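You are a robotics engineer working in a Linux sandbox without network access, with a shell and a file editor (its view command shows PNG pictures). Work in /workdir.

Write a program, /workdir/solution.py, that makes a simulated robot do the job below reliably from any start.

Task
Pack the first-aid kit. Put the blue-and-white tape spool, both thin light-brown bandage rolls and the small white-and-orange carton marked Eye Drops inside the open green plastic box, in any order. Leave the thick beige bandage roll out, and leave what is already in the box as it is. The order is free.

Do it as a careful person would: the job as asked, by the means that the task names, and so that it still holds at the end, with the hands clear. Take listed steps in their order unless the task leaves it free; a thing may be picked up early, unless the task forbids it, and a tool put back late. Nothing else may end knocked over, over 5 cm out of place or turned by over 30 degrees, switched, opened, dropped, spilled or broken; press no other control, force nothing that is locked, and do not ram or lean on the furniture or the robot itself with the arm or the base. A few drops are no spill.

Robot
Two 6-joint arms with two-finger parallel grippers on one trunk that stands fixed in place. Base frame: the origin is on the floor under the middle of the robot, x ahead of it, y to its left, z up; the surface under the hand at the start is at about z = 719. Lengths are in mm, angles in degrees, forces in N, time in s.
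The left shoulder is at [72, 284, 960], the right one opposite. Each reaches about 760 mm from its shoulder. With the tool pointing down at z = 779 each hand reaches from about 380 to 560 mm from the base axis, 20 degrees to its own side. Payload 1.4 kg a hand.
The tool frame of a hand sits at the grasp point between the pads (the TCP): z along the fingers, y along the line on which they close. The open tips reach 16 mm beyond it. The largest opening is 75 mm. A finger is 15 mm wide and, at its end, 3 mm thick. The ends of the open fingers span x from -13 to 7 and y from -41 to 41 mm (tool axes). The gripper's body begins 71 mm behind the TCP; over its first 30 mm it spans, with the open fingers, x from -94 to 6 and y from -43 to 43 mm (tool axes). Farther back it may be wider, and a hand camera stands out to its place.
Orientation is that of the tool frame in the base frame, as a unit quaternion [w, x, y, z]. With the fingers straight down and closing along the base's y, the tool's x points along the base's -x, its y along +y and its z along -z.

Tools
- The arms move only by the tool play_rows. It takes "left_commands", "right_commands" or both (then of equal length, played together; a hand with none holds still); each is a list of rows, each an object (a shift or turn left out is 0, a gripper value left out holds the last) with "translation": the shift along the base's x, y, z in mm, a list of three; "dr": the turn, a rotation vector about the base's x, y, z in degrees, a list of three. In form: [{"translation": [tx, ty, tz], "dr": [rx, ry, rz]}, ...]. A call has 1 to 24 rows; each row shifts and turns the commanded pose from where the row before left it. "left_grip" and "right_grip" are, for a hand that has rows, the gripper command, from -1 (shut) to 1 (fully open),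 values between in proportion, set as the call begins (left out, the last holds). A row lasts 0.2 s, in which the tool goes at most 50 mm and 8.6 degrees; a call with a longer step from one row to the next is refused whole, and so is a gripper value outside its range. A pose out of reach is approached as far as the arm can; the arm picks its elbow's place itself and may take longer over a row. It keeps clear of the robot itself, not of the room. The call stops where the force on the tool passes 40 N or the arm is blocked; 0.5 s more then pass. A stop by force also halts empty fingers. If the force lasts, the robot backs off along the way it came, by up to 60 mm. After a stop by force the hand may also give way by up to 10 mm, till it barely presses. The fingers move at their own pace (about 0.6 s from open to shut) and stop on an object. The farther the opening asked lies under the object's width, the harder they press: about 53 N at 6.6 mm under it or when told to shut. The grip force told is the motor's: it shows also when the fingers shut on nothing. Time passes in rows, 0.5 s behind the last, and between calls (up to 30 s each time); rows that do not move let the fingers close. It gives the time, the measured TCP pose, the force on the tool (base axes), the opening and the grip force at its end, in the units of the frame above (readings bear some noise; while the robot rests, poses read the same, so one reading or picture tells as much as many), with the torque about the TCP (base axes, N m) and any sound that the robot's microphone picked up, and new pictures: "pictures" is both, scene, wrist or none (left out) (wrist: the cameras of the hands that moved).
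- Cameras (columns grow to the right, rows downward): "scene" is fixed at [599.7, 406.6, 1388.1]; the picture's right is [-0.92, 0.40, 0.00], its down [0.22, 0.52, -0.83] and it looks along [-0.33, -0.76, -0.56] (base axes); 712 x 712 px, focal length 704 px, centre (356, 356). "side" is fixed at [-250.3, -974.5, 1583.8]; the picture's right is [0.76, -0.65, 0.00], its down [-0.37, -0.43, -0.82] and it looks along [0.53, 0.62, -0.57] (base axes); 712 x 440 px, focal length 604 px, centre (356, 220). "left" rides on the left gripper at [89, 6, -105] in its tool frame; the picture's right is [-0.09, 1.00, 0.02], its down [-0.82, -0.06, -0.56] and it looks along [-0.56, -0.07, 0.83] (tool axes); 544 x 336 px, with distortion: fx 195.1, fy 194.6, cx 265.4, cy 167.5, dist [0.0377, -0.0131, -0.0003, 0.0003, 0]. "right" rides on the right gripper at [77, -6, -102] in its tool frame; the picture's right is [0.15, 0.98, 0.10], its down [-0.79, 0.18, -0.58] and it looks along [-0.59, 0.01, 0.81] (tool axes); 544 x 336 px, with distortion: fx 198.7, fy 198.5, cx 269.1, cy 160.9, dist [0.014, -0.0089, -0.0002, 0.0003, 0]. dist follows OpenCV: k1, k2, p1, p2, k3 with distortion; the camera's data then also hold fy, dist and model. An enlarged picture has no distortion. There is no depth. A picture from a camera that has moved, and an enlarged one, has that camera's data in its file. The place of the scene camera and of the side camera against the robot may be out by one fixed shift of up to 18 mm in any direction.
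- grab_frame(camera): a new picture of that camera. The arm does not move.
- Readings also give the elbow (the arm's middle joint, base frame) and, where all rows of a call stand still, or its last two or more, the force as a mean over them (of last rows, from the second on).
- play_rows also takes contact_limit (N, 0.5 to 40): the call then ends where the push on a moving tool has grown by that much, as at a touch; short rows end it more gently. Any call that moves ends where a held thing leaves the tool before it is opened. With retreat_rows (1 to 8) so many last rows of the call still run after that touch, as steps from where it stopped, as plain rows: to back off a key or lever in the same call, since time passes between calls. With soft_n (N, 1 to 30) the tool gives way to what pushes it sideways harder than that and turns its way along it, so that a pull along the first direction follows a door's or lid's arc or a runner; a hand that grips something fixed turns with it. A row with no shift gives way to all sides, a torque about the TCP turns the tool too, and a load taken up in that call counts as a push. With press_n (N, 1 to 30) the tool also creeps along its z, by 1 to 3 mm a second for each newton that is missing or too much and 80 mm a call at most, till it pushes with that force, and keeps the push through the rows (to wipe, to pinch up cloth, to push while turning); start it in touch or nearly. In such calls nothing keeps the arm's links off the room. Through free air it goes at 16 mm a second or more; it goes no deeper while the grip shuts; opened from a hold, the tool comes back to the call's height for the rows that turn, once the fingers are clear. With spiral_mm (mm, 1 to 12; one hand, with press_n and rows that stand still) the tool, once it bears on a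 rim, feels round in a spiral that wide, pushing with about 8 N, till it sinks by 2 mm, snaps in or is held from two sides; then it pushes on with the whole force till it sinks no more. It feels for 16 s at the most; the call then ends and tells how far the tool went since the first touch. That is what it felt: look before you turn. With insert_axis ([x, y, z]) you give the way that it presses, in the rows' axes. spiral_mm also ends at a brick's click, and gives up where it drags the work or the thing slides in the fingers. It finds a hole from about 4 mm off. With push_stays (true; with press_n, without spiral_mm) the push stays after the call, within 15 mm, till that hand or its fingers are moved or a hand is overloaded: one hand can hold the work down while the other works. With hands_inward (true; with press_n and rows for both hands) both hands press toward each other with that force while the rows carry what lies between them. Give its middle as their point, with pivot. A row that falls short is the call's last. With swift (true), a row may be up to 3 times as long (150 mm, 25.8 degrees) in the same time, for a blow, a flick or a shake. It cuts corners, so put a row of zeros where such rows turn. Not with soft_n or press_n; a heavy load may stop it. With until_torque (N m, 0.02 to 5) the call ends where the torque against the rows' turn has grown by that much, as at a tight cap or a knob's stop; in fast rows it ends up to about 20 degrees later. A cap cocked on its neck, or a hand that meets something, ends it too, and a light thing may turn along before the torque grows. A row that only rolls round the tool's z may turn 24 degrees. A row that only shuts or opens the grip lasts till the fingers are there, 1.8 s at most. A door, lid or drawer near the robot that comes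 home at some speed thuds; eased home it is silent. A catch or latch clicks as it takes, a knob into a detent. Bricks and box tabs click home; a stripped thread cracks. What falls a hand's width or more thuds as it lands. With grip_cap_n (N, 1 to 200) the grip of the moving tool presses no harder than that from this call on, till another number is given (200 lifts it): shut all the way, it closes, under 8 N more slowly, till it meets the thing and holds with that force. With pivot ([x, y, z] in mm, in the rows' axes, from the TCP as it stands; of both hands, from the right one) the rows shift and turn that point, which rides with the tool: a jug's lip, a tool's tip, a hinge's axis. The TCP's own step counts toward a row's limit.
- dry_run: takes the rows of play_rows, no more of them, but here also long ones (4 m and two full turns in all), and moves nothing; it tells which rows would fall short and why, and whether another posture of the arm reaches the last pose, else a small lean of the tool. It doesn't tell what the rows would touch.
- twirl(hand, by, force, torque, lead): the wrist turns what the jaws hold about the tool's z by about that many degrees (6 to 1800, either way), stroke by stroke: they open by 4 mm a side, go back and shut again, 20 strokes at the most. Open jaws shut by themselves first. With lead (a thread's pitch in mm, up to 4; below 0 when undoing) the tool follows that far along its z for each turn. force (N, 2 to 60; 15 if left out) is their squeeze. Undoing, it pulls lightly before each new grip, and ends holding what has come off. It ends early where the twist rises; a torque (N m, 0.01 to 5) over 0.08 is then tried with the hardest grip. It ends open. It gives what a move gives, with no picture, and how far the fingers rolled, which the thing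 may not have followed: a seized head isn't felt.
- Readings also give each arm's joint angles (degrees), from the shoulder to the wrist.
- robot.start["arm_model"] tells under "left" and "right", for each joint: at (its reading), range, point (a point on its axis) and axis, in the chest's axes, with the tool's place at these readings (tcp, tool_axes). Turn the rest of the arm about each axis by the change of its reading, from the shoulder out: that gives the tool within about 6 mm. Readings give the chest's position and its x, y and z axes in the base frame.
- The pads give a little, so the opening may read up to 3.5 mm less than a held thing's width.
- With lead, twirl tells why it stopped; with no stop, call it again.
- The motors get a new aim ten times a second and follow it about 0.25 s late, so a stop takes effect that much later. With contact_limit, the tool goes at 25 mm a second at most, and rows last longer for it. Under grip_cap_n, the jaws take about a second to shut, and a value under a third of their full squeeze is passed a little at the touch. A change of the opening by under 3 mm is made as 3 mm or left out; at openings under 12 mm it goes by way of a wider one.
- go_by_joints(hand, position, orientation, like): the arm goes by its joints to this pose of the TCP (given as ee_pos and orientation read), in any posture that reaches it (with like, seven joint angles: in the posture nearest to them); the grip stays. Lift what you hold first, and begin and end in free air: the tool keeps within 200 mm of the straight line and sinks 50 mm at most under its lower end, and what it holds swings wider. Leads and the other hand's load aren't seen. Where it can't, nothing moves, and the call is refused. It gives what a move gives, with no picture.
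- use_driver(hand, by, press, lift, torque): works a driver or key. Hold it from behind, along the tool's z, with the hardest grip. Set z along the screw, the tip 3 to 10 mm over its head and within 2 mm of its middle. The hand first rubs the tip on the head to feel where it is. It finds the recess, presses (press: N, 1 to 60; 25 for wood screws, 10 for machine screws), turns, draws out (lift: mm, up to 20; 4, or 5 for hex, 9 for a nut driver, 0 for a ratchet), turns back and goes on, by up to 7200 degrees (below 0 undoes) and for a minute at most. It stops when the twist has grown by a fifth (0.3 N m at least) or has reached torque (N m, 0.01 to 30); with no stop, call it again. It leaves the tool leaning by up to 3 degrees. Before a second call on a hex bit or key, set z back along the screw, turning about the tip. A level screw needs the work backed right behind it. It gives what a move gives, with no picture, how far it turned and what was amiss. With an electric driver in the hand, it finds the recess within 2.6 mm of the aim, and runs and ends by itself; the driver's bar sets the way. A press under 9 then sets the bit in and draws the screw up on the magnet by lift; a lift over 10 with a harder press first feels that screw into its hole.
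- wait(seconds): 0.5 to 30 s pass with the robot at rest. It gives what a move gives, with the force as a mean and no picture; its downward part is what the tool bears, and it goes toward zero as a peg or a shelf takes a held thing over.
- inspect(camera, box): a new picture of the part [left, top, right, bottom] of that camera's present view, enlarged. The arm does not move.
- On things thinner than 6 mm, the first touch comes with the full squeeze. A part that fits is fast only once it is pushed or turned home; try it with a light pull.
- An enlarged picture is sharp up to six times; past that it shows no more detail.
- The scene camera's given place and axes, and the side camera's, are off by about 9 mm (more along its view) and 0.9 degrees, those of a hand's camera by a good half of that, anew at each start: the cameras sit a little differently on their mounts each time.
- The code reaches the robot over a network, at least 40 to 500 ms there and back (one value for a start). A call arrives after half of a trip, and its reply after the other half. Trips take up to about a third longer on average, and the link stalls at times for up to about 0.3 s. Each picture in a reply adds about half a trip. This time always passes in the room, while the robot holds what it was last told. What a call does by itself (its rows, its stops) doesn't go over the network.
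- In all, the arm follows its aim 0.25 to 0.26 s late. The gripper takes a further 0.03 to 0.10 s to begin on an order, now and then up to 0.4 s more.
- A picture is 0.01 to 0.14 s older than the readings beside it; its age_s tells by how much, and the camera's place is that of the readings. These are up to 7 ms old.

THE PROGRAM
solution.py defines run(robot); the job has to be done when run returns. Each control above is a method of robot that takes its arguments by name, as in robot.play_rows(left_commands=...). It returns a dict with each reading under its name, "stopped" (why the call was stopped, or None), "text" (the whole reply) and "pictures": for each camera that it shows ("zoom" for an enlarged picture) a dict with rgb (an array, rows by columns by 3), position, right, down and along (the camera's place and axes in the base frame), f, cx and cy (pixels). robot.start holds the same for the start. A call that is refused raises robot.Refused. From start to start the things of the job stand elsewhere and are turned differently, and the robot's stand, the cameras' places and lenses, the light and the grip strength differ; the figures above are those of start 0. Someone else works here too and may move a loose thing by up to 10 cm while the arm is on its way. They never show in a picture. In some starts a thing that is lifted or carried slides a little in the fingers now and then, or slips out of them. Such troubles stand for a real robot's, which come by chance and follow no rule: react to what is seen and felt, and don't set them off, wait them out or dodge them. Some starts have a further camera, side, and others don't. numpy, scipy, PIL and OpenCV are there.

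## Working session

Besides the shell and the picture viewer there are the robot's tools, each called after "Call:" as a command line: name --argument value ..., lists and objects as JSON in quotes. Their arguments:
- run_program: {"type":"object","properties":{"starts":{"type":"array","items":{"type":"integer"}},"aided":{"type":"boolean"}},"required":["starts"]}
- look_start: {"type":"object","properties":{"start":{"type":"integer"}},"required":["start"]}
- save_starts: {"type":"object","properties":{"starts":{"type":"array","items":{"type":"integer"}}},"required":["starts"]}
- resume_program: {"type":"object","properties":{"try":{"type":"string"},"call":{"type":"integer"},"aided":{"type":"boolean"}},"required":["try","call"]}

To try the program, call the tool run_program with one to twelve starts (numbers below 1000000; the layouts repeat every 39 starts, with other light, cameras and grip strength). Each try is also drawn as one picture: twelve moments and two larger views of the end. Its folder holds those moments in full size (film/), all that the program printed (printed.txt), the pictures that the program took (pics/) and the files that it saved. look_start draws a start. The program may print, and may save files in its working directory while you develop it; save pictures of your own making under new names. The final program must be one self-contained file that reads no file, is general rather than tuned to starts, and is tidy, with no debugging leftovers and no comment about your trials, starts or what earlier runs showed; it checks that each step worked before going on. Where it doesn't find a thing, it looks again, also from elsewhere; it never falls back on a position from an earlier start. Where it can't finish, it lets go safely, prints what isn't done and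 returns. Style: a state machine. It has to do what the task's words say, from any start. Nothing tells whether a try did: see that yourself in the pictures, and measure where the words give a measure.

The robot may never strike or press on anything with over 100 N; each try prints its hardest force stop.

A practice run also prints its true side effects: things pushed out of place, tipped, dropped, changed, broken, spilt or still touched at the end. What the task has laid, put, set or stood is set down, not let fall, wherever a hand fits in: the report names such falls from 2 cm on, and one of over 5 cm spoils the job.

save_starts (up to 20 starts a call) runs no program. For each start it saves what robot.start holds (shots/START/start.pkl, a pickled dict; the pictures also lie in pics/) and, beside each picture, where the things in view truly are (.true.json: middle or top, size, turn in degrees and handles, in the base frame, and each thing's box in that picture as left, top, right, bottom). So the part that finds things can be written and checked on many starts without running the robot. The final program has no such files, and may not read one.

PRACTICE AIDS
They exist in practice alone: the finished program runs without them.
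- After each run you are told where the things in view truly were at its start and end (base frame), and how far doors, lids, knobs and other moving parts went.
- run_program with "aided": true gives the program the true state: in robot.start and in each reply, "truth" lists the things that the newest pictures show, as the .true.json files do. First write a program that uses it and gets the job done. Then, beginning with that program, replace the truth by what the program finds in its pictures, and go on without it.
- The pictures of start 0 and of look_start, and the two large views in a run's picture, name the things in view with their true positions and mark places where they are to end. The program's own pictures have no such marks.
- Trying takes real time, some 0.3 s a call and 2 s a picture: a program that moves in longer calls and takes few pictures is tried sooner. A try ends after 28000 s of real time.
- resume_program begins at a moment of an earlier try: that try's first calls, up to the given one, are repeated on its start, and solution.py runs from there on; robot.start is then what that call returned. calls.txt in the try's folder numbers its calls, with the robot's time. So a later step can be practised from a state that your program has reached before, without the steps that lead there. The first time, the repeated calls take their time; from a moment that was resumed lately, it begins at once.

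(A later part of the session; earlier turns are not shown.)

View /workdir/view/a.png

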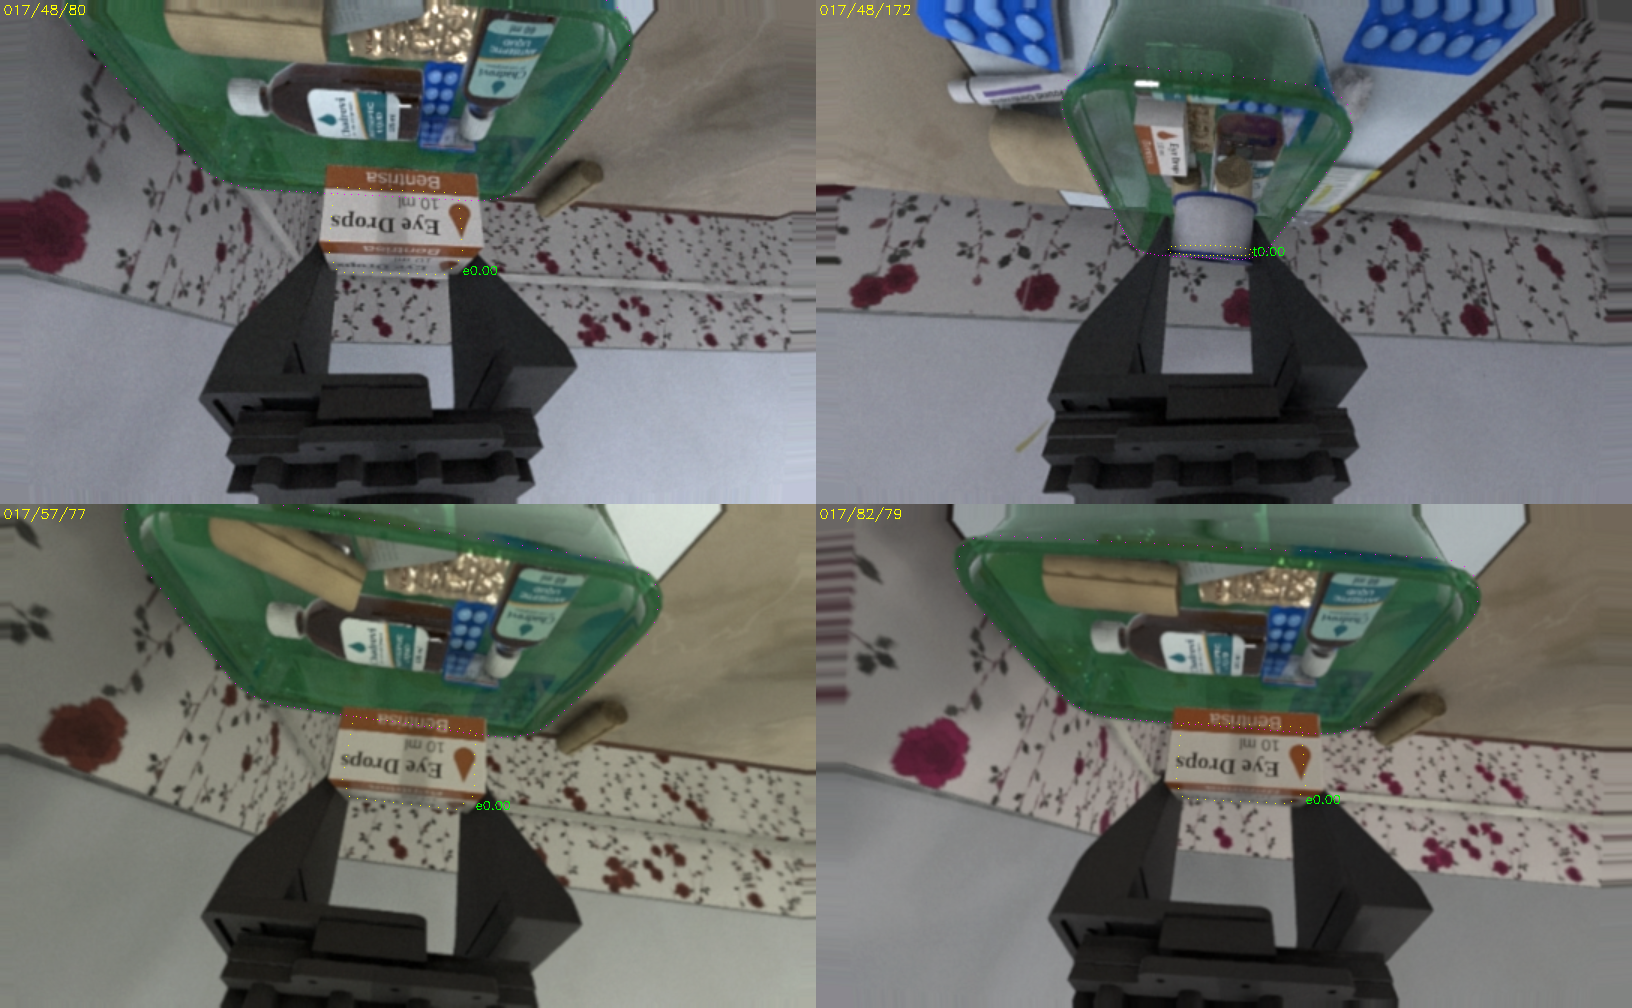

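```bash
cd /workdir && wc src/*.py && cat src/a_geometry.py src/b_vision.py
```

```text
  127   503  4107 src/a_geometry.py
  111   703  6120 src/b_vision.py
  220  1412 10987 src/c_things.py
  239  1485 12148 src/d_arm.py
  319  2315 18283 src/e_plan.py
  408  2180 20037 src/f_job.py
   42   310  2995 src/z_debug.py
 1466  8908 74677 total
"""Pack the tape spool, the two thin bandage rolls and the eye-drop carton into the green first-aid box.

The fixed cameras tell roughly where the box and the things are. The hand camera measures each thing against the
fingers before it is gripped, and maps what lies in the box so that each thing is set down on a level, free spot.
Lengths are in mm, angles in degrees, forces in N.
"""
from collections import Counter
from dataclasses import dataclass, replace
from enum import Enum, auto
from functools import cached_property

import cv2
import numpy as np
from scipy import ndimage
from scipy.spatial.transform import Rotation

UP = np.array([0.0, 0.0, 1.0])


# ---------------------------------------------------------------- geometry

def from_rotvec(vector):
    return Rotation.from_rotvec(vector, degrees=True).as_matrix()


def to_rotvec(matrix):
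    return Rotation.from_matrix(matrix).as_rotvec(degrees=True)


def turn(axes, *angles):
    """Rotation matrices for successive turns about the moving axes; the angles may be arrays."""
    matrix = np.eye(3)
    for axis, angle in zip(axes, angles):
        matrix = matrix @ from_rotvec(np.multiply.outer(angle, np.eye(3)["XYZ".index(axis)]))
    return matrix


def length(vector):
    return np.linalg.norm(vector, axis=-1)


def heading(vector):
    return np.degrees(np.arctan2(vector[..., 1], vector[..., 0]))


def ramp(value, zero, one):
    return np.clip((value - zero) / (one - zero), 0, 1)


def span(half, step):
    """Evenly spaced values from -half to half, with zero among them."""
    return np.arange(-(half // step), half // step + 1) * float(step)


def lattice(*axes):
    """All combinations of the given values, as an array with one vector at each place."""
    return np.stack(np.meshgrid(*axes, indexing="ij"), -1).astype(float)


def combinations(*axes):
    return lattice(*axes).reshape(-1, len(axes))


def patch(half_x, half_y, step):
    """A level, centred grid of points."""
    return lattice(span(half_x, step), span(half_y, step), [0])[:, :, 0]


def rounded_rectangle(half_x, half_y, radius, z):
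    """Points on the edge of a level rectangle with round corners."""
    angle = np.linspace(0, np.pi / 2, 7)
    corner = np.c_[half_x + radius * (np.cos(angle) - 1), half_y + radius * (np.sin(angle) - 1), np.full(7, z)]
    return np.concatenate([corner * [i, j, 1] for i in (1, -1) for j in (1, -1)])


def cylinder(radius, low, high):
    return np.concatenate([rounded_rectangle(radius, radius, radius, z) for z in (low, high)])


def block_distance(points, half):
    """Signed distance from a centred block (or rectangle) with these half sizes."""
    over = np.abs(points) - half
    return length(np.maximum(over, 0)) + np.minimum(over.max(-1), 0)


@dataclass
class Pose:
    """A place p and axes R, or a whole array of them."""
    p: np.ndarray
    R: np.ndarray

    def __matmul__(self, other):
        return Pose(self.p + (self.R @ other.p[..., None])[..., 0], self.R @ other.R)

    def __getitem__(self, index):
        return Pose(self.p[index], self.R[index])

    def inverse(self):
        back = np.swapaxes(self.R, -1, -2)
        return Pose(-(back @ self.p[..., None])[..., 0], back)

    def carry(self, points):
        """Points given in this frame, expressed in the outer frame."""
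        return points @ np.swapaxes(self.R, -1, -2) + (self.p[:, None] if self.p.ndim > 1 else self.p)

    def local(self, points):
        return (points - self.p) @ self.R

    def shifted(self, shift):
        return Pose(self.p + shift, self.R)

    def angle_to(self, other):
        return np.degrees(np.arccos(np.clip(((self.R * other.R).sum((-1, -2)) - 1) / 2, -1, 1)))

    def near(self, other, distance, angle):
        return length(self.p - other.p) < distance and self.angle_to(other) < angle

    def level(self):
        return Pose(self.p, turn("Z", heading(self.R[:, 0])))


def mean_pose(poses):
    axes = Rotation.from_matrix([pose.R for pose in poses]).mean().as_matrix()
    return Pose(np.mean([pose.p for pose in poses], 0), axes)


ORIGIN = Pose(np.zeros(3), np.eye(3))
# ---------------------------------------------------------------- pictures

class View:
    """An undistorted picture, its camera, and its colours as logarithmic ratios that shading leaves alone."""

    def __init__(self, picture):
        self.camera = Pose(np.array(picture["position"], float),
                           np.array([picture["right"], picture["down"], picture["along"]], float).T)
        self.f = picture["f"]
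        self.centre = np.array([picture["cx"], picture["cy"]]) - 0.5
        self.rgb = picture["rgb"]
        if "dist" in picture:
            ideal = np.array([[self.f, 0, picture["cx"]], [0, self.f, picture["cy"]], [0, 0, 1]])
            lens = ideal.copy()
            lens[1, 1] = picture["fy"]
            maps = cv2.initUndistortRectifyMap(lens, np.array(picture["dist"]), None, ideal,
                                               self.rgb.shape[1::-1], cv2.CV_32FC1)
            self.rgb = cv2.remap(self.rgb, *maps, cv2.INTER_LINEAR, borderMode=cv2.BORDER_REPLICATE)
        log = np.log(cv2.GaussianBlur(self.rgb.astype(np.float32), (0, 0), 0.8) + 6)
        self.colour = np.dstack([log[..., 0] - log[..., 1], log[..., 1] - log[..., 2], log.mean(-1)])
        self.colour -= np.median(self.colour[::4, ::4], (0, 1))
        self.red, self.yellow, self.light = np.moveaxis(self.colour, -1, 0)
        self.free = np.ones(self.light.shape, np.float32)

    def balance(self, points):
        """Reckon the colours from the commonest one at these points; tell whether enough of them show for it."""
        colours = self.sample(cv2.blur(self.colour, (5, 5)), points)[self.shows(points)]
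        if len(colours) > 30:
            alike = length((colours[:, None] - colours) * [1, 1, 0.05]) < 0.03
            self.colour -= np.median(colours[alike[alike.sum(1).argmax()]], 0)
        return len(colours) > 30

    def depth(self, points):
        return (points - self.camera.p) @ self.camera.R[:, 2]

    def project(self, points):
        local = self.camera.local(points)
        return self.f * local[..., :2] / np.maximum(local[..., 2:], 1) + self.centre

    def sample(self, image, points):
        """The image's values where a two-dimensional array of points appears."""
        pixels = self.project(points).astype(np.float32)
        return cv2.remap(image, pixels[..., 0], pixels[..., 1], cv2.INTER_LINEAR)

    def shows(self, points):
        return self.sample(self.free, points) > 0.99

    def silhouette(self, points):
        """The pixels that the convex body round these points covers."""
        mask = np.zeros(self.free.shape, np.uint8)
        pixels = self.project(points[self.depth(points) > 10])
        if len(pixels) > 2:
            cv2.fillConvexPoly(mask, cv2.convexHull(pixels.round().astype(np.int32)), 1)
        return mask > 0

    def hide(self, points):
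        self.free[self.silhouette(points)] = 0

    def across(self, points, tangents):
        """Unit vectors across both the line of sight and an edge that runs through the points."""
        normals = np.cross(tangents, points - self.camera.p)
        return normals / length(normals)[:, None]

    def outline(self, body, count=60):
        """Evenly spread points on the outline of a convex body, and their outward normals."""
        order = cv2.convexHull(self.project(body).astype(np.float32), returnPoints=False)[:, 0]
        corners = body[np.r_[order, order[0]]]
        sides = np.diff(corners, axis=0)
        rays = corners[1:] - self.camera.p
        run = np.r_[0, np.cumsum(length(np.cross(sides, rays)) / length(rays) + 1e-9)]
        at = (np.arange(count) + 0.5) * run[-1] / count
        side = np.searchsorted(run, at) - 1
        points = corners[side] + sides[side] * ((at - run[side]) / np.diff(run)[side])[:, None]
        return points, self.across(points, sides[side])


def find_edges(view, image, points, normals, reach):
    """How far out from each point the image (any of its channels) drops most, by how much, and if the spot shows."""
    half, width = 15, 5
    steps = span(half + width, 1) * reach / half
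    lines = points[:, None] + normals[:, None] * steps[:, None]
    side = np.arange(1, width + 1)
    drop = ndimage.correlate1d(np.atleast_3d(view.sample(image, lines)), np.r_[side, 0, -side[::-1]] / side.sum(), 1)
    shown = ndimage.minimum_filter1d(view.shows(lines), 2 * width + 1, axis=1)[:, width:-width]
    drop, steps = drop.max(-1)[:, width:-width] * shown, steps[width:-width]
    best = (np.tanh(drop / 2) * (1 - 0.4 * (steps / reach) ** 2))[:, 1:-1].argmax(1) + 1
    before, peak, after = (drop[np.arange(len(best)), best + k] for k in (-1, 0, 1))
    between = np.clip(0.5 * (before - after) / np.minimum(before - 2 * peak + after, -1e-6), -1, 1)
    return steps[best] + between * reach / half, peak, shown[:, half]


def fit(view, image, outline, pose, slack, reaches, prior=None, least_shown=0.7):
    """Move a pose until outline(pose) lies on the image's edges; also tell the share of it that then does.

    slack tells how far the three coordinates and three angles may stray from the prior, in the prior's axes.
    """
    prior = prior or pose
    stiffness = np.diag(np.array(slack, float) ** -2)
    for reach in reaches:
        points, normals = outline(pose)
        offset, strength, shown = find_edges(view, image, points, normals, reach)
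        found = shown & (strength > 0.3)
        slope = np.c_[normals @ prior.R, np.radians(np.cross(points - pose.p, normals)) @ prior.R]
        strayed = np.r_[prior.local(pose.p), to_rotvec(prior.R.T @ pose.R)]
        step = np.zeros(6)
        for scale in (0.5, 0.25, 0.17, 0.12, 0.12):
            weighted = slope.T * (found / (1 + ((offset - slope @ step) / max(reach * scale, 0.5)) ** 2))
            step = np.linalg.solve(weighted @ slope + stiffness, weighted @ offset - stiffness @ strayed)
        pose = Pose(pose.p + prior.R @ step[:3], from_rotvec(prior.R @ step[3:]) @ pose.R)
    close = np.abs(offset - slope @ step) < 0.8 + 0.7 * view.depth(points) / view.f
    return pose, (found & close).sum() / max(shown.sum(), least_shown * len(shown))
```

```bash
cd /workdir && cat src/c_things.py src/d_arm.py
```

```text
# ---------------------------------------------------------------- the things and their looks

def brown(view):
    """How much each pixel is of this colour, from 0 to 1, in a view balanced on the table; likewise below."""
    return (ramp(view.yellow, 0.005, 0.08) * ramp(view.yellow, 0.4, 0.3)
            * ramp(np.abs(view.red - 0.04), 0.13, 0.07) * ramp(view.light, -1.8, -1.3))


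def white(view):
    return (ramp(view.yellow, 0, -0.05) * ramp(view.yellow, -0.3, -0.2)
            * ramp(np.abs(view.red + 0.02), 0.12, 0.06) * ramp(view.light, -1.2, -0.8))


def orange(view):
    return ramp(view.red, 0.06, 0.22) * ramp(view.yellow, -0.1, 0.03) * ramp(view.light, -1.2, -0.7)


def navy(view):
    return ramp(view.yellow, -0.3, -0.6) * ramp(view.red / np.minimum(view.yellow, -0.3), 0.9, 0.7)


def green(view):
    return ramp(view.yellow - view.red, 0.08, 0.9) * ramp(view.red, 0, -0.1) * ramp(view.yellow, -0.6, -0.3)


@dataclass(eq=False)
class Stance:
    """One way in which a thing can lie, in level axes through its middle."""
    size: np.ndarray
    marked: np.ndarray      # the convex part whose outline stands out in pictures
    period: int             # the turn on the table after which it looks the same
    axis: str = ""          # the axis that it is round about, if any

    @cached_property
    def turned(self):
        """The same stance of a block, in axes that are turned by a quarter."""
        other = Stance(self.size[[1, 0, 2]], self.marked[:, [1, 0, 2]], self.period)
        other.turned = self
        return other

    def body(self):
        half = self.size / 2
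        if self.axis == "z":
            return cylinder(half[0], -half[2], half[2])
        if self.axis == "x":
            return cylinder(half[2], -half[0], half[0])[:, ::-1]
        return CUBE * half


@dataclass(eq=False)
class Kind:
    name: str
    count: int
    squeeze: float
    colours: dict           # colour -> the least share of the marked part that has it
    contrast: object        # view -> image that drops at the outline
    stances: tuple
    shading: tuple = ()     # gains with which brightness marks the outline from close by


@dataclass(eq=False)
class Thing:
    kind: Kind
    stance: Stance
    pose: Pose
    score: float = 0.0

    def ways(self):
        """The thing, described once for each direction (its y) in which it can be gripped."""
        if self.stance.axis:
            return [self]
        return [self, Thing(self.kind, self.stance.turned, Pose(self.pose.p, self.pose.R @ turn("Z", 90)), self.score)]


CUBE = combinations([-1, 1], [-1, 1], [-1, 1])
FLANGE = cylinder(19.7, 11.5, 13)
ROLL = Kind("bandage roll", 2, 12, {brown: 0.7}, lambda view: 1.3 * brown(view),
            (Stance(np.array([79, 28, 28.0]), cylinder(14, -39.5, 39.5)[:, ::-1], 180, "x"),), (2, -2))
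CARTON = Kind("eye-drop carton", 1, 7, {white: 0.4, orange: 0.06}, lambda view: view.colour * np.float32([5, -14, 3]),
              (Stance(np.array([56, 31, 30.0]), CUBE * [27.8, 15.2, 15], 180),
               Stance(np.array([31, 30, 56.0]), CUBE * [15.2, 15, 27.8], 90)))
SPOOL = Kind("tape spool", 1, 12, {navy: 0.5}, lambda view: 1.3 * navy(view),
             (Stance(np.array([39, 39, 26.0]), FLANGE, 1, "z"),
              Stance(np.array([26, 39, 39.0]), FLANGE[:, ::-1], 360, "x")))
KINDS = (CARTON, ROLL, SPOOL)

BOX_HALF = np.array([72.5, 118.5])
BOX_HEIGHT = 74.0
BOX_CORNER = 32.0
LIP = np.r_[rounded_rectangle(*BOX_HALF - 0.5, BOX_CORNER, BOX_HEIGHT),
            rounded_rectangle(*BOX_HALF, BOX_CORNER, BOX_HEIGHT - 5)]
WAIST = rounded_rectangle(*BOX_HALF - 7, BOX_CORNER - 7, 50)

LIKELY = 0.33       # score from which a find is worth a closer look
SURE = 0.55         # score from which a find is trusted
BOX_SURE = 0.4      # share of the box's lip that must fit the picture


def beyond_wall(points):
    """How far points (box axes) lie outside the box's tapering wall; below zero inside it."""
    return (block_distance(points[..., :2], BOX_HALF - BOX_CORNER) - BOX_CORNER
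            + np.interp(points[..., 2], [0, BOX_HEIGHT], [11, 5]))


def coloured_spots(view, colours, centre, radius, size):
    """The places round the centre, at its height, where patches of this size have all the colours; best first."""
    plane = patch(radius, radius, 3) + centre
    flats = [view.sample(image * view.free, plane) / share for image, share in colours]
    amount = np.prod([np.tanh(ndimage.gaussian_filter(flat, size / 12, mode="constant")) for flat in flats], 0)
    peaks = (amount == ndimage.maximum_filter(amount, size // 3)) & (amount > 0.15)
    return plane[peaks][np.argsort(-amount[peaks])]


def best_match(view, image, marked, period, spot, reach):
    """The pose near the spot at which the image drops all along the marked part's outline, and how well it does."""
    shifts = patch(reach, reach, 4).reshape(-1, 1, 3)
    best, pose = -np.inf, None
    for yaw in np.arange(0, period, np.degrees(7 / length(marked[:, :2]).max())):
        trial = Pose(spot, turn("Z", yaw))
        facing, sight = trial.R @ marked.mean(0), view.camera.p - spot
        if length(facing) > 1 and facing @ sight < 0.3 * length(facing) * length(sight):
            continue
        points, normals = view.outline(trial.carry(marked), 32)
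        inner, outer = points - 3 * normals + shifts, points + 3 * normals + shifts
        drop = np.atleast_3d(view.sample(image, inner) - view.sample(image, outer)).max(-1)
        score = np.where(view.shows(inner) & view.shows(outer), np.clip(drop, -0.5, 1), 0.3).mean(1)
        if score.max() > best:
            best, pose = score.max(), trial.shifted(shifts[score.argmax(), 0])
    return pose, best


def colour_match(view, colours, body):
    """From 0 to 1: the body is filled with these colours, and they don't simply go on all round it."""
    inside = view.silhouette(body) & (view.free > 0)
    points, normals = view.outline(body)
    ring = points + normals * np.array([4, 6, 8])[:, None, None]
    shown = view.shows(ring)
    if not inside.any() or shown.mean() < 0.5:
        return 0.0
    within = np.array([image[inside].mean() for image, _ in colours])
    around = np.array([view.sample(image, ring)[shown].mean() for image, _ in colours])
    shares = np.minimum(within / [share for _, share in colours], 1)
    return shares.prod() * min(within.sum() / 0.65, 1) * (1 - 0.5 * ramp((around / (within + 1e-3)).min(), 0.3, 0.7))


def enclosure(view, image, body):
    """From 0 to 1: how well the image drops along the body's outline on the whole, and along its weakest quarter."""
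    points, normals = view.outline(body)
    inner, outer = (points + normals * np.array(steps)[:, None, None] for steps in ([-3, -5], [3, 5]))
    drop = np.atleast_3d(view.sample(image, inner) - view.sample(image, outer)).max(-1).mean(0)
    drop = np.where(view.shows(np.r_[inner, outer]).all(0), ramp(drop, 0.1, 0.7), 0.6)
    return drop.mean(), ndimage.uniform_filter1d(drop, len(drop) // 4, mode="wrap").min()


def find_things(view, kind, centre, radius, height_slack):
    """All that looks like this kind within the radius of a point on the table, the best first."""
    colours = [(colour(view), share) for colour, share in kind.colours.items()]
    image = kind.contrast(view)
    soft = cv2.GaussianBlur(image, (0, 0), 0.8)
    things = []
    for spot in [centre, *coloured_spots(view, colours, centre + 20 * UP, radius, 50)[:6 + radius // 12]]:
        for stance in kind.stances:
            spot = np.r_[spot[:2], centre[2] + stance.size[2] / 2]
            pose, match = best_match(view, soft, stance.marked, stance.period, spot, max(24, 0.46 * stance.size[0]))
            if match < 0.3:
                continue
            pose, support = fit(view, image, lambda at: view.outline(at.carry(stance.marked)), pose,
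                                [20, 20, height_slack, 1, 1, 15], (7, 5, 4, 4))
            marked = pose.carry(stance.marked)
            score = np.mean([match, support, *enclosure(view, soft, marked)]) * colour_match(view, colours, marked)
            things.append(Thing(kind, stance, pose, score if stance is kind.stances[0] else 0.85 * score))
            things[-1].dbg = (match, support, *enclosure(view, soft, marked), colour_match(view, colours, pose.carry(stance.marked)))  #DBG
    things.sort(key=lambda thing: -thing.score)
    return [thing for k, thing in enumerate(things) if all(length(thing.pose.p - o.pose.p) > 24 for o in things[:k])]


def refine(view, thing):
    """The thing's pose, fitted to a close picture in which it must show nearly where expected, and how well it fits."""
    image = np.dstack([thing.kind.contrast(view)] + [view.light * gain for gain in thing.kind.shading])
    return fit(view, image, lambda at: view.outline(at.carry(thing.stance.marked)), thing.pose,
               [1.5, 3, 1.5, 1, 1, 2], (7, 5, 3, 3))


def fit_box(view, box, slack, reaches=(24, 14, 8, 4, 4), **options):
    return fit(view, 5 * green(view), lambda at: view.outline(at.carry(LIP), 160), box, slack, reaches, **options)


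def refit_box(view, box):
    """The box's pose in a close picture that may show only a part of it, and how well that part fits."""
    fits = [fit_box(view, box.shifted(shift), [12, 12, 5, 1.5, 1.5, 1.5], (14, 8, 4, 4), prior=box, least_shown=0.3)
            for shift in patch(16, 16, 16).reshape(-1, 3)]
    return max(fits, key=lambda found: found[1])


def find_box(view, centre, radius, slack):
    """The box's pose (on the table under its middle, y along it and away from the robot) and how well it fits."""
    image = green(view)
    best, box = 0.0, None
    for spot in coloured_spots(view, [(image, 0.5)], centre + BOX_HEIGHT / 2 * UP, radius, 180)[:2]:
        pose, _ = best_match(view, 4 * image, LIP, 180, np.r_[spot[:2], centre[2]], 130)
        pose, support = fit_box(view, pose, slack)
        wall = view.outline(pose.carry(WAIST))[0][None]     # the flat lid has the same outline, but no wall under it
        shown = view.shows(wall)
        if support > best and (view.sample(image, wall)[shown] > 0.1).sum() > 0.4 * shown.sum():
            best, box = support, pose if pose.R[:2, 1] @ pose.p[:2] > 0 else Pose(pose.p, pose.R @ turn("Z", 180))
    return box, best


def balance_on_table(view, box):
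    """Ready a view for finding loose things: hide the box, and reckon the colours from the table near it."""
    view.hide(box.carry(LIP))
    if not view.balance(box.carry(patch(170, 150, 12) + [0, -BOX_HALF[1] - 200, 0])):
        view.balance(box.carry(np.concatenate([patch(80, 170, 12) + [x, 0, 0] for x in (-290, 290)])))
    return view


def loose_things(view, box, kind, centre, radius, height_slack):
    """All that may well be a thing of this kind on the table outside the box."""
    finds = find_things(view, kind, np.r_[centre[:2], box.p[2]], radius, height_slack)
    return [thing for thing in finds if thing.score > LIKELY and beyond_wall(box.local(thing.pose.p)) > 5]
# ---------------------------------------------------------------- the arms

FULL_OPENING = 75.0
PAD = np.array([-2.0, 0, 7])                # the middle between the gripping pads, in tool axes
TIP = np.array([0.0, 0, 16])
WRIST = np.array([-44.0, 0, -166.4])
UPPER_ARM, FOREARM, WRIST_LINK, SHOULDER_OFFSET = 264.0, 252.3, 74.0, 20.0
LONGEST_STRETCH = UPPER_ARM + FOREARM - 1.5
SWING, PITCH, YAW, TWIST, STRETCH, SLOPE = range(6)
FINGER_FRONT = 7.0
FINGER = np.array([[16, -6, 3], [-12, -30, 7], [-36, -56, 16], [-53, -97, 24], [-85, -97, 24.0]])  # z, back, thickness


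def finger_outline(opening):
    """Points along the fingers' edges as the hand camera sees them, and the edges' directions, in tool axes."""
    corners = np.array([[7, 20.9, -48], [7, 6.5, -14], [7, 1, 15], [7, 0.2, 16], [-6, 0.8, 16], [-7, 0, 15],
                        [-28.4, 0.5, -12], [-47.5, 1.5, -36]]) + [0, opening / 2, 0]
    edges = np.array([(start + (end - start) * (k + 0.5) / count, end - start)
                      for start, end, count in zip(corners, corners[1:], (10, 10, 0, 2, 0, 10, 6))
                      for k in range(count)])
    return np.r_[edges[:, 0], edges[:, 0] * [1, -1, 1]], np.r_[-edges[:, 1], edges[:, 1] * [1, -1, 1]]


def hand_pieces(opening, margin=1.5):
    """Convex pieces, in tool axes, that cover what the hand camera sees of the hand."""
    pieces = [combinations([-100, 10], [-48, 48], [-50, -90])]
    for side in (1, -1):
        for sections in zip(FINGER, FINGER[1:]):
            pieces.append(np.concatenate([
                combinations([back - margin, FINGER_FRONT + margin],
                             side * (opening / 2 + np.array([-margin, thickness + margin])), [z + margin])
                for z, back, thickness in sections]))
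    return pieces


class Arm:
    """One arm with its gripper and camera. Poses are the tool's true ones, as far as the cameras have shown them."""

    def __init__(self, robot, side):
        self.robot, self.side = robot, side
        self.outward = 1 if side == "left" else -1
        self.base = np.array([60.0, 300 * self.outward, 960])
        self.lean = np.zeros(3)             # how the tool is turned against its reading, in the arm's plane's axes
        self.take(robot.start)
        self.aim = self.home = self.read
        self.slack = 0.0                    # how far the tool trails its aim when it sinks freely
        self.shut = False                   # whether the fingers are told to squeeze
        view = View(robot.start["pictures"][side])
        self.mount = self.read.inverse() @ view.camera
        self.eye = self.calibrate(view)
        self.sight = self.mounted(view, ORIGIN)
        self.sight.free = ndimage.minimum_filter(view.free, 15, mode="constant")

    # ---- sensing

    def take(self, reply):
        self.read = Pose(np.array(reply[self.side + "_ee_pos"], float),
                         Rotation.from_quat(np.roll(reply[self.side + "_orientation"], -1)).as_matrix())
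        self.opening = reply[self.side + "_opening"]

    def leaned(self, pose, sign):
        return Pose(pose.p, from_rotvec(turn("Z", heading(pose.p - self.base)) @ (sign * self.lean)) @ pose.R)

    @property
    def pose(self):
        return self.leaned(self.read, 1)

    @property
    def trail(self):
        return self.read.p[2] - self.aim.p[2]

    def calibrate(self, view):
        """The camera's true pose in tool axes, measured on the fingers that it sees."""
        points, tangents = finger_outline(self.opening)
        view.camera = self.mount
        normals = view.across(points, tangents)
        tool, support = fit(view, -4 * view.light, lambda at: (at.carry(points), normals), ORIGIN,
                            [8, 8, 8, 0.01, 0.01, 0.01], (14, 8, 4, 2, 2))
        return tool.inverse() @ self.mount if support > 0.5 else self.mount

    def align(self, seen, read, axes):
        """Correct the lean so that a thing seen from this read pose has its known axes; tell its pose then."""
        relative = self.leaned(read, 1).inverse() @ seen
        self.lean += turn("Z", -heading(read.p - self.base)) @ to_rotvec(axes @ seen.R.T)
        return (self.leaned(read, 1) @ relative).level()

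    def mounted(self, view, tool):
        view.camera = tool @ self.eye
        for piece in hand_pieces(self.opening):
            view.hide(tool.carry(piece))
        return view

    def look(self):
        view = View(self.robot.grab_frame(camera=self.side)["pictures"][self.side])
        self.read = view.camera @ self.mount.inverse()
        self.read.R = Rotation.from_matrix(self.read.R).as_matrix()
        return self.mounted(view, self.pose)

    # ---- shape and reach

    def spheres(self, opening):
        """Middles (tool axes) and radii of spheres that stand for the fingers, the hand and its camera."""
        rows = []
        for z in np.linspace(FINGER[0, 0], FINGER[-1, 0], 12):
            back, thickness = (np.interp(-z, -FINGER[:, 0], FINGER[:, k]) for k in (1, 2))
            wide = max(opening / 2 + thickness, 43 if z < -60 else 0)
            rows += [(x, y, z, 0) for x in np.linspace(back, FINGER_FRONT, 2 + int(-back / 35)) for y in (-wide, wide)]
        camera = self.eye.carry(np.array([0, 0, -14.0]))
        rows += [(FINGER_FRONT, y, z, 0) for y in (-22, 0, 22) for z in (-62, -85)]
        rows += [(*point, 7) for point in np.linspace([-16, 0, camera[2]], camera, 9)[:-1]]
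        rows += [(WRIST[0], 0, z, 29) for z in (-100, -140, -180)] + [(*camera, 18)]
        return np.array(rows)[:, :3], np.array(rows)[:, 3]

    def posture(self, pose):
        """The arm's swing, the tool's pitch, yaw and twist, and the stretch and slope from shoulder to wrist."""
        pose = self.leaned(pose, -1)
        wrist = pose.p + pose.R @ WRIST - self.base
        swing = heading(wrist)
        axes = turn("Z", -swing) @ pose.R
        pitch = np.arctan2(axes[..., 0, 2], axes[..., 2, 2]) % (2 * np.pi)
        yaw = -np.arcsin(np.clip(axes[..., 1, 2], -1, 1))
        twist = np.arctan2(axes[..., 1, 0], axes[..., 1, 1])
        out = length(wrist[..., :2]) - SHOULDER_OFFSET - WRIST_LINK * np.sin(pitch)
        rise = wrist[..., 2] - WRIST_LINK * np.cos(pitch)
        slope = np.degrees(np.arctan2(out, rise))
        return np.stack([swing, *np.degrees([pitch, yaw, twist]), np.hypot(out, rise), slope], -1)

    def pose_at(self, posture, lift=0.0):
        """The tool's pose in a posture, swung up round the shoulder by the lift."""
        rise = posture[STRETCH] * np.cos(np.radians(posture[SLOPE])) + lift
        out = SHOULDER_OFFSET + np.sqrt(max(posture[STRETCH] ** 2 - rise ** 2, 0))
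        wrist = turn("Z", posture[SWING]) @ ([out, 0, rise] + WRIST_LINK * turn("Y", posture[PITCH])[:, 2])
        axes = turn("ZYXZ", *posture[:STRETCH])
        return self.leaned(Pose(self.base + wrist - axes @ WRIST, axes), 1)

    def strain(self, pose):
        """A cost that grows toward the limits of the arm's reach and joints, and is infinite beyond them."""
        _, pitch, _, twist, stretch, slope = np.moveaxis(self.posture(pose), -1, 0)
        inner = np.arccos(np.clip((stretch ** 2 + FOREARM ** 2 - UPPER_ARM ** 2) / (2 * stretch * FOREARM), -1, 1))
        bend = pitch - slope - np.degrees(inner) - 13.8
        possible = (stretch < LONGEST_STRETCH) & (stretch > 130) & (np.abs(bend) < 85) & (np.abs(twist) < 112)
        cost = 12 * ramp(stretch, 490, LONGEST_STRETCH) ** 3 + 4 * ramp(np.abs(twist), 60, 112) ** 2
        return np.where(possible, cost, np.inf)

    def within_reach(self, pose, stretch):
        """The pose, drawn toward the shoulder as far as is needed to reach it with this stretch."""
        for _ in range(3):
            posture = self.posture(pose)
            excess = np.maximum(posture[..., STRETCH, None] - stretch, 0)
            pose = pose.shifted(-excess * turn("Z", posture[..., SWING])[..., 0])
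        return pose

    # ---- moving

    def play(self, aims, **options):
        """Lead the arm's aim through these poses, one row for each; tell whether the tool has followed."""
        for first in range(0, len(aims), 24):
            path = [self.aim, *aims[first:first + 24]]
            rows = [{"translation": (end.p - start.p).tolist(), "dr": to_rotvec(end.R @ start.R.T).tolist()}
                    for start, end in zip(path, path[1:])]
            try:
                reply = self.robot.play_rows(**{self.side + "_commands": rows}, **options)
            except self.robot.Refused:
                return False
            self.take(reply)
            failed = reply["stopped"] or not self.read.near(path[-1], 50, 9)
            self.aim = self.read if failed or "out of reach" in reply["text"] else path[-1]
            if failed:
                return False
        return True

    def move(self, goal, step=25.0):
        """Ease the arm from its posture into the goal's, with the tool's height changing evenly."""
        start = self.leaned(self.aim, 1)
        first, last = self.posture(start), self.posture(self.within_reach(goal, LONGEST_STRETCH + 1))
        count = int(max(length(goal.p - start.p) / step, np.abs(last - first)[:STRETCH].sum() / 5.3)) + 3
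        aims = []
        for share in np.sin(np.linspace(0, np.pi / 2, count + 1)[1:]) ** 2:
            posture = first + share * (last - first)
            sag = start.p[2] + share * (goal.p[2] - start.p[2]) - self.pose_at(posture).p[2]
            aims.append(self.leaned(self.pose_at(posture, sag), -1))
        return self.play(aims)

    def lack(self, goal):
        """What the posture lacks of the goal's, leaving out the slope, which only sets the height."""
        lack = self.posture(goal) - self.posture(self.pose)
        lack[STRETCH] -= np.clip(lack[STRETCH], -0.8, 0.8)
        lack[SLOPE] = 0
        return lack

    def steer(self, goal, drop, gain=0.8):
        """Make up for friction joint by joint, which keeps the joints from upsetting each other, and sink a little."""
        return self.move(self.pose_at(self.posture(self.leaned(self.aim, 1)) + gain * self.lack(goal), -drop), step=6)

    def trim(self, goal):
        """Line the tool up with the way that leads down to the goal."""
        for _ in range(4):
            if length(self.pose_at(self.posture(self.pose) + self.lack(goal)).p - self.read.p) < 3:
                break
            if not self.steer(goal, 0):
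                return False
        return True

    def hover(self, goal, height):
        """Come down through free air to about this height over the goal."""
        done = self.move(self.pose_at(self.posture(goal), height + 24), 12) and self.trim(goal) and self.steer(goal, 28)
        self.slack = self.trail
        return done

    def lower(self, goal, height, step):
        """Sink in steps to this height over the goal; tell whether the tool got there or something bore it first."""
        while self.read.p[2] > goal.p[2] + height + 1:
            before = self.read.p[2]
            asked = np.clip(0.8 * (before - goal.p[2] - height), 2, step)
            if not self.steer(goal, asked, 0.8 * ramp(self.trail - self.slack, 6, 3)):
                return False
            followed = (before - self.read.p[2]) / asked
            if self.trail > self.slack + 9 and followed < 0.4:
                return False
            if followed > 0.8:
                self.slack += 0.3 * (self.trail - self.slack)
        return True

    def lift(self, height):
        """Raise the aim by this much, along the way that the tool came down."""
        return self.move(self.pose_at(self.posture(self.leaned(self.aim, 1)), height), step=12)

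    def ease_off(self):
        """Take the push off whatever bears the tool."""
        self.lift(max(self.trail - self.slack, 0))

    def open(self, opening):
        if self.shut or abs(self.opening - opening) > 3:
            self.play([self.aim], **{self.side + "_grip": float(np.clip(2 * opening / FULL_OPENING - 1, -1, 1))})
        self.shut = False

    def close(self, squeeze):
        self.play([self.aim] * 6, grip_cap_n=squeeze, **{self.side + "_grip": -1.0})
        self.shut = True
```

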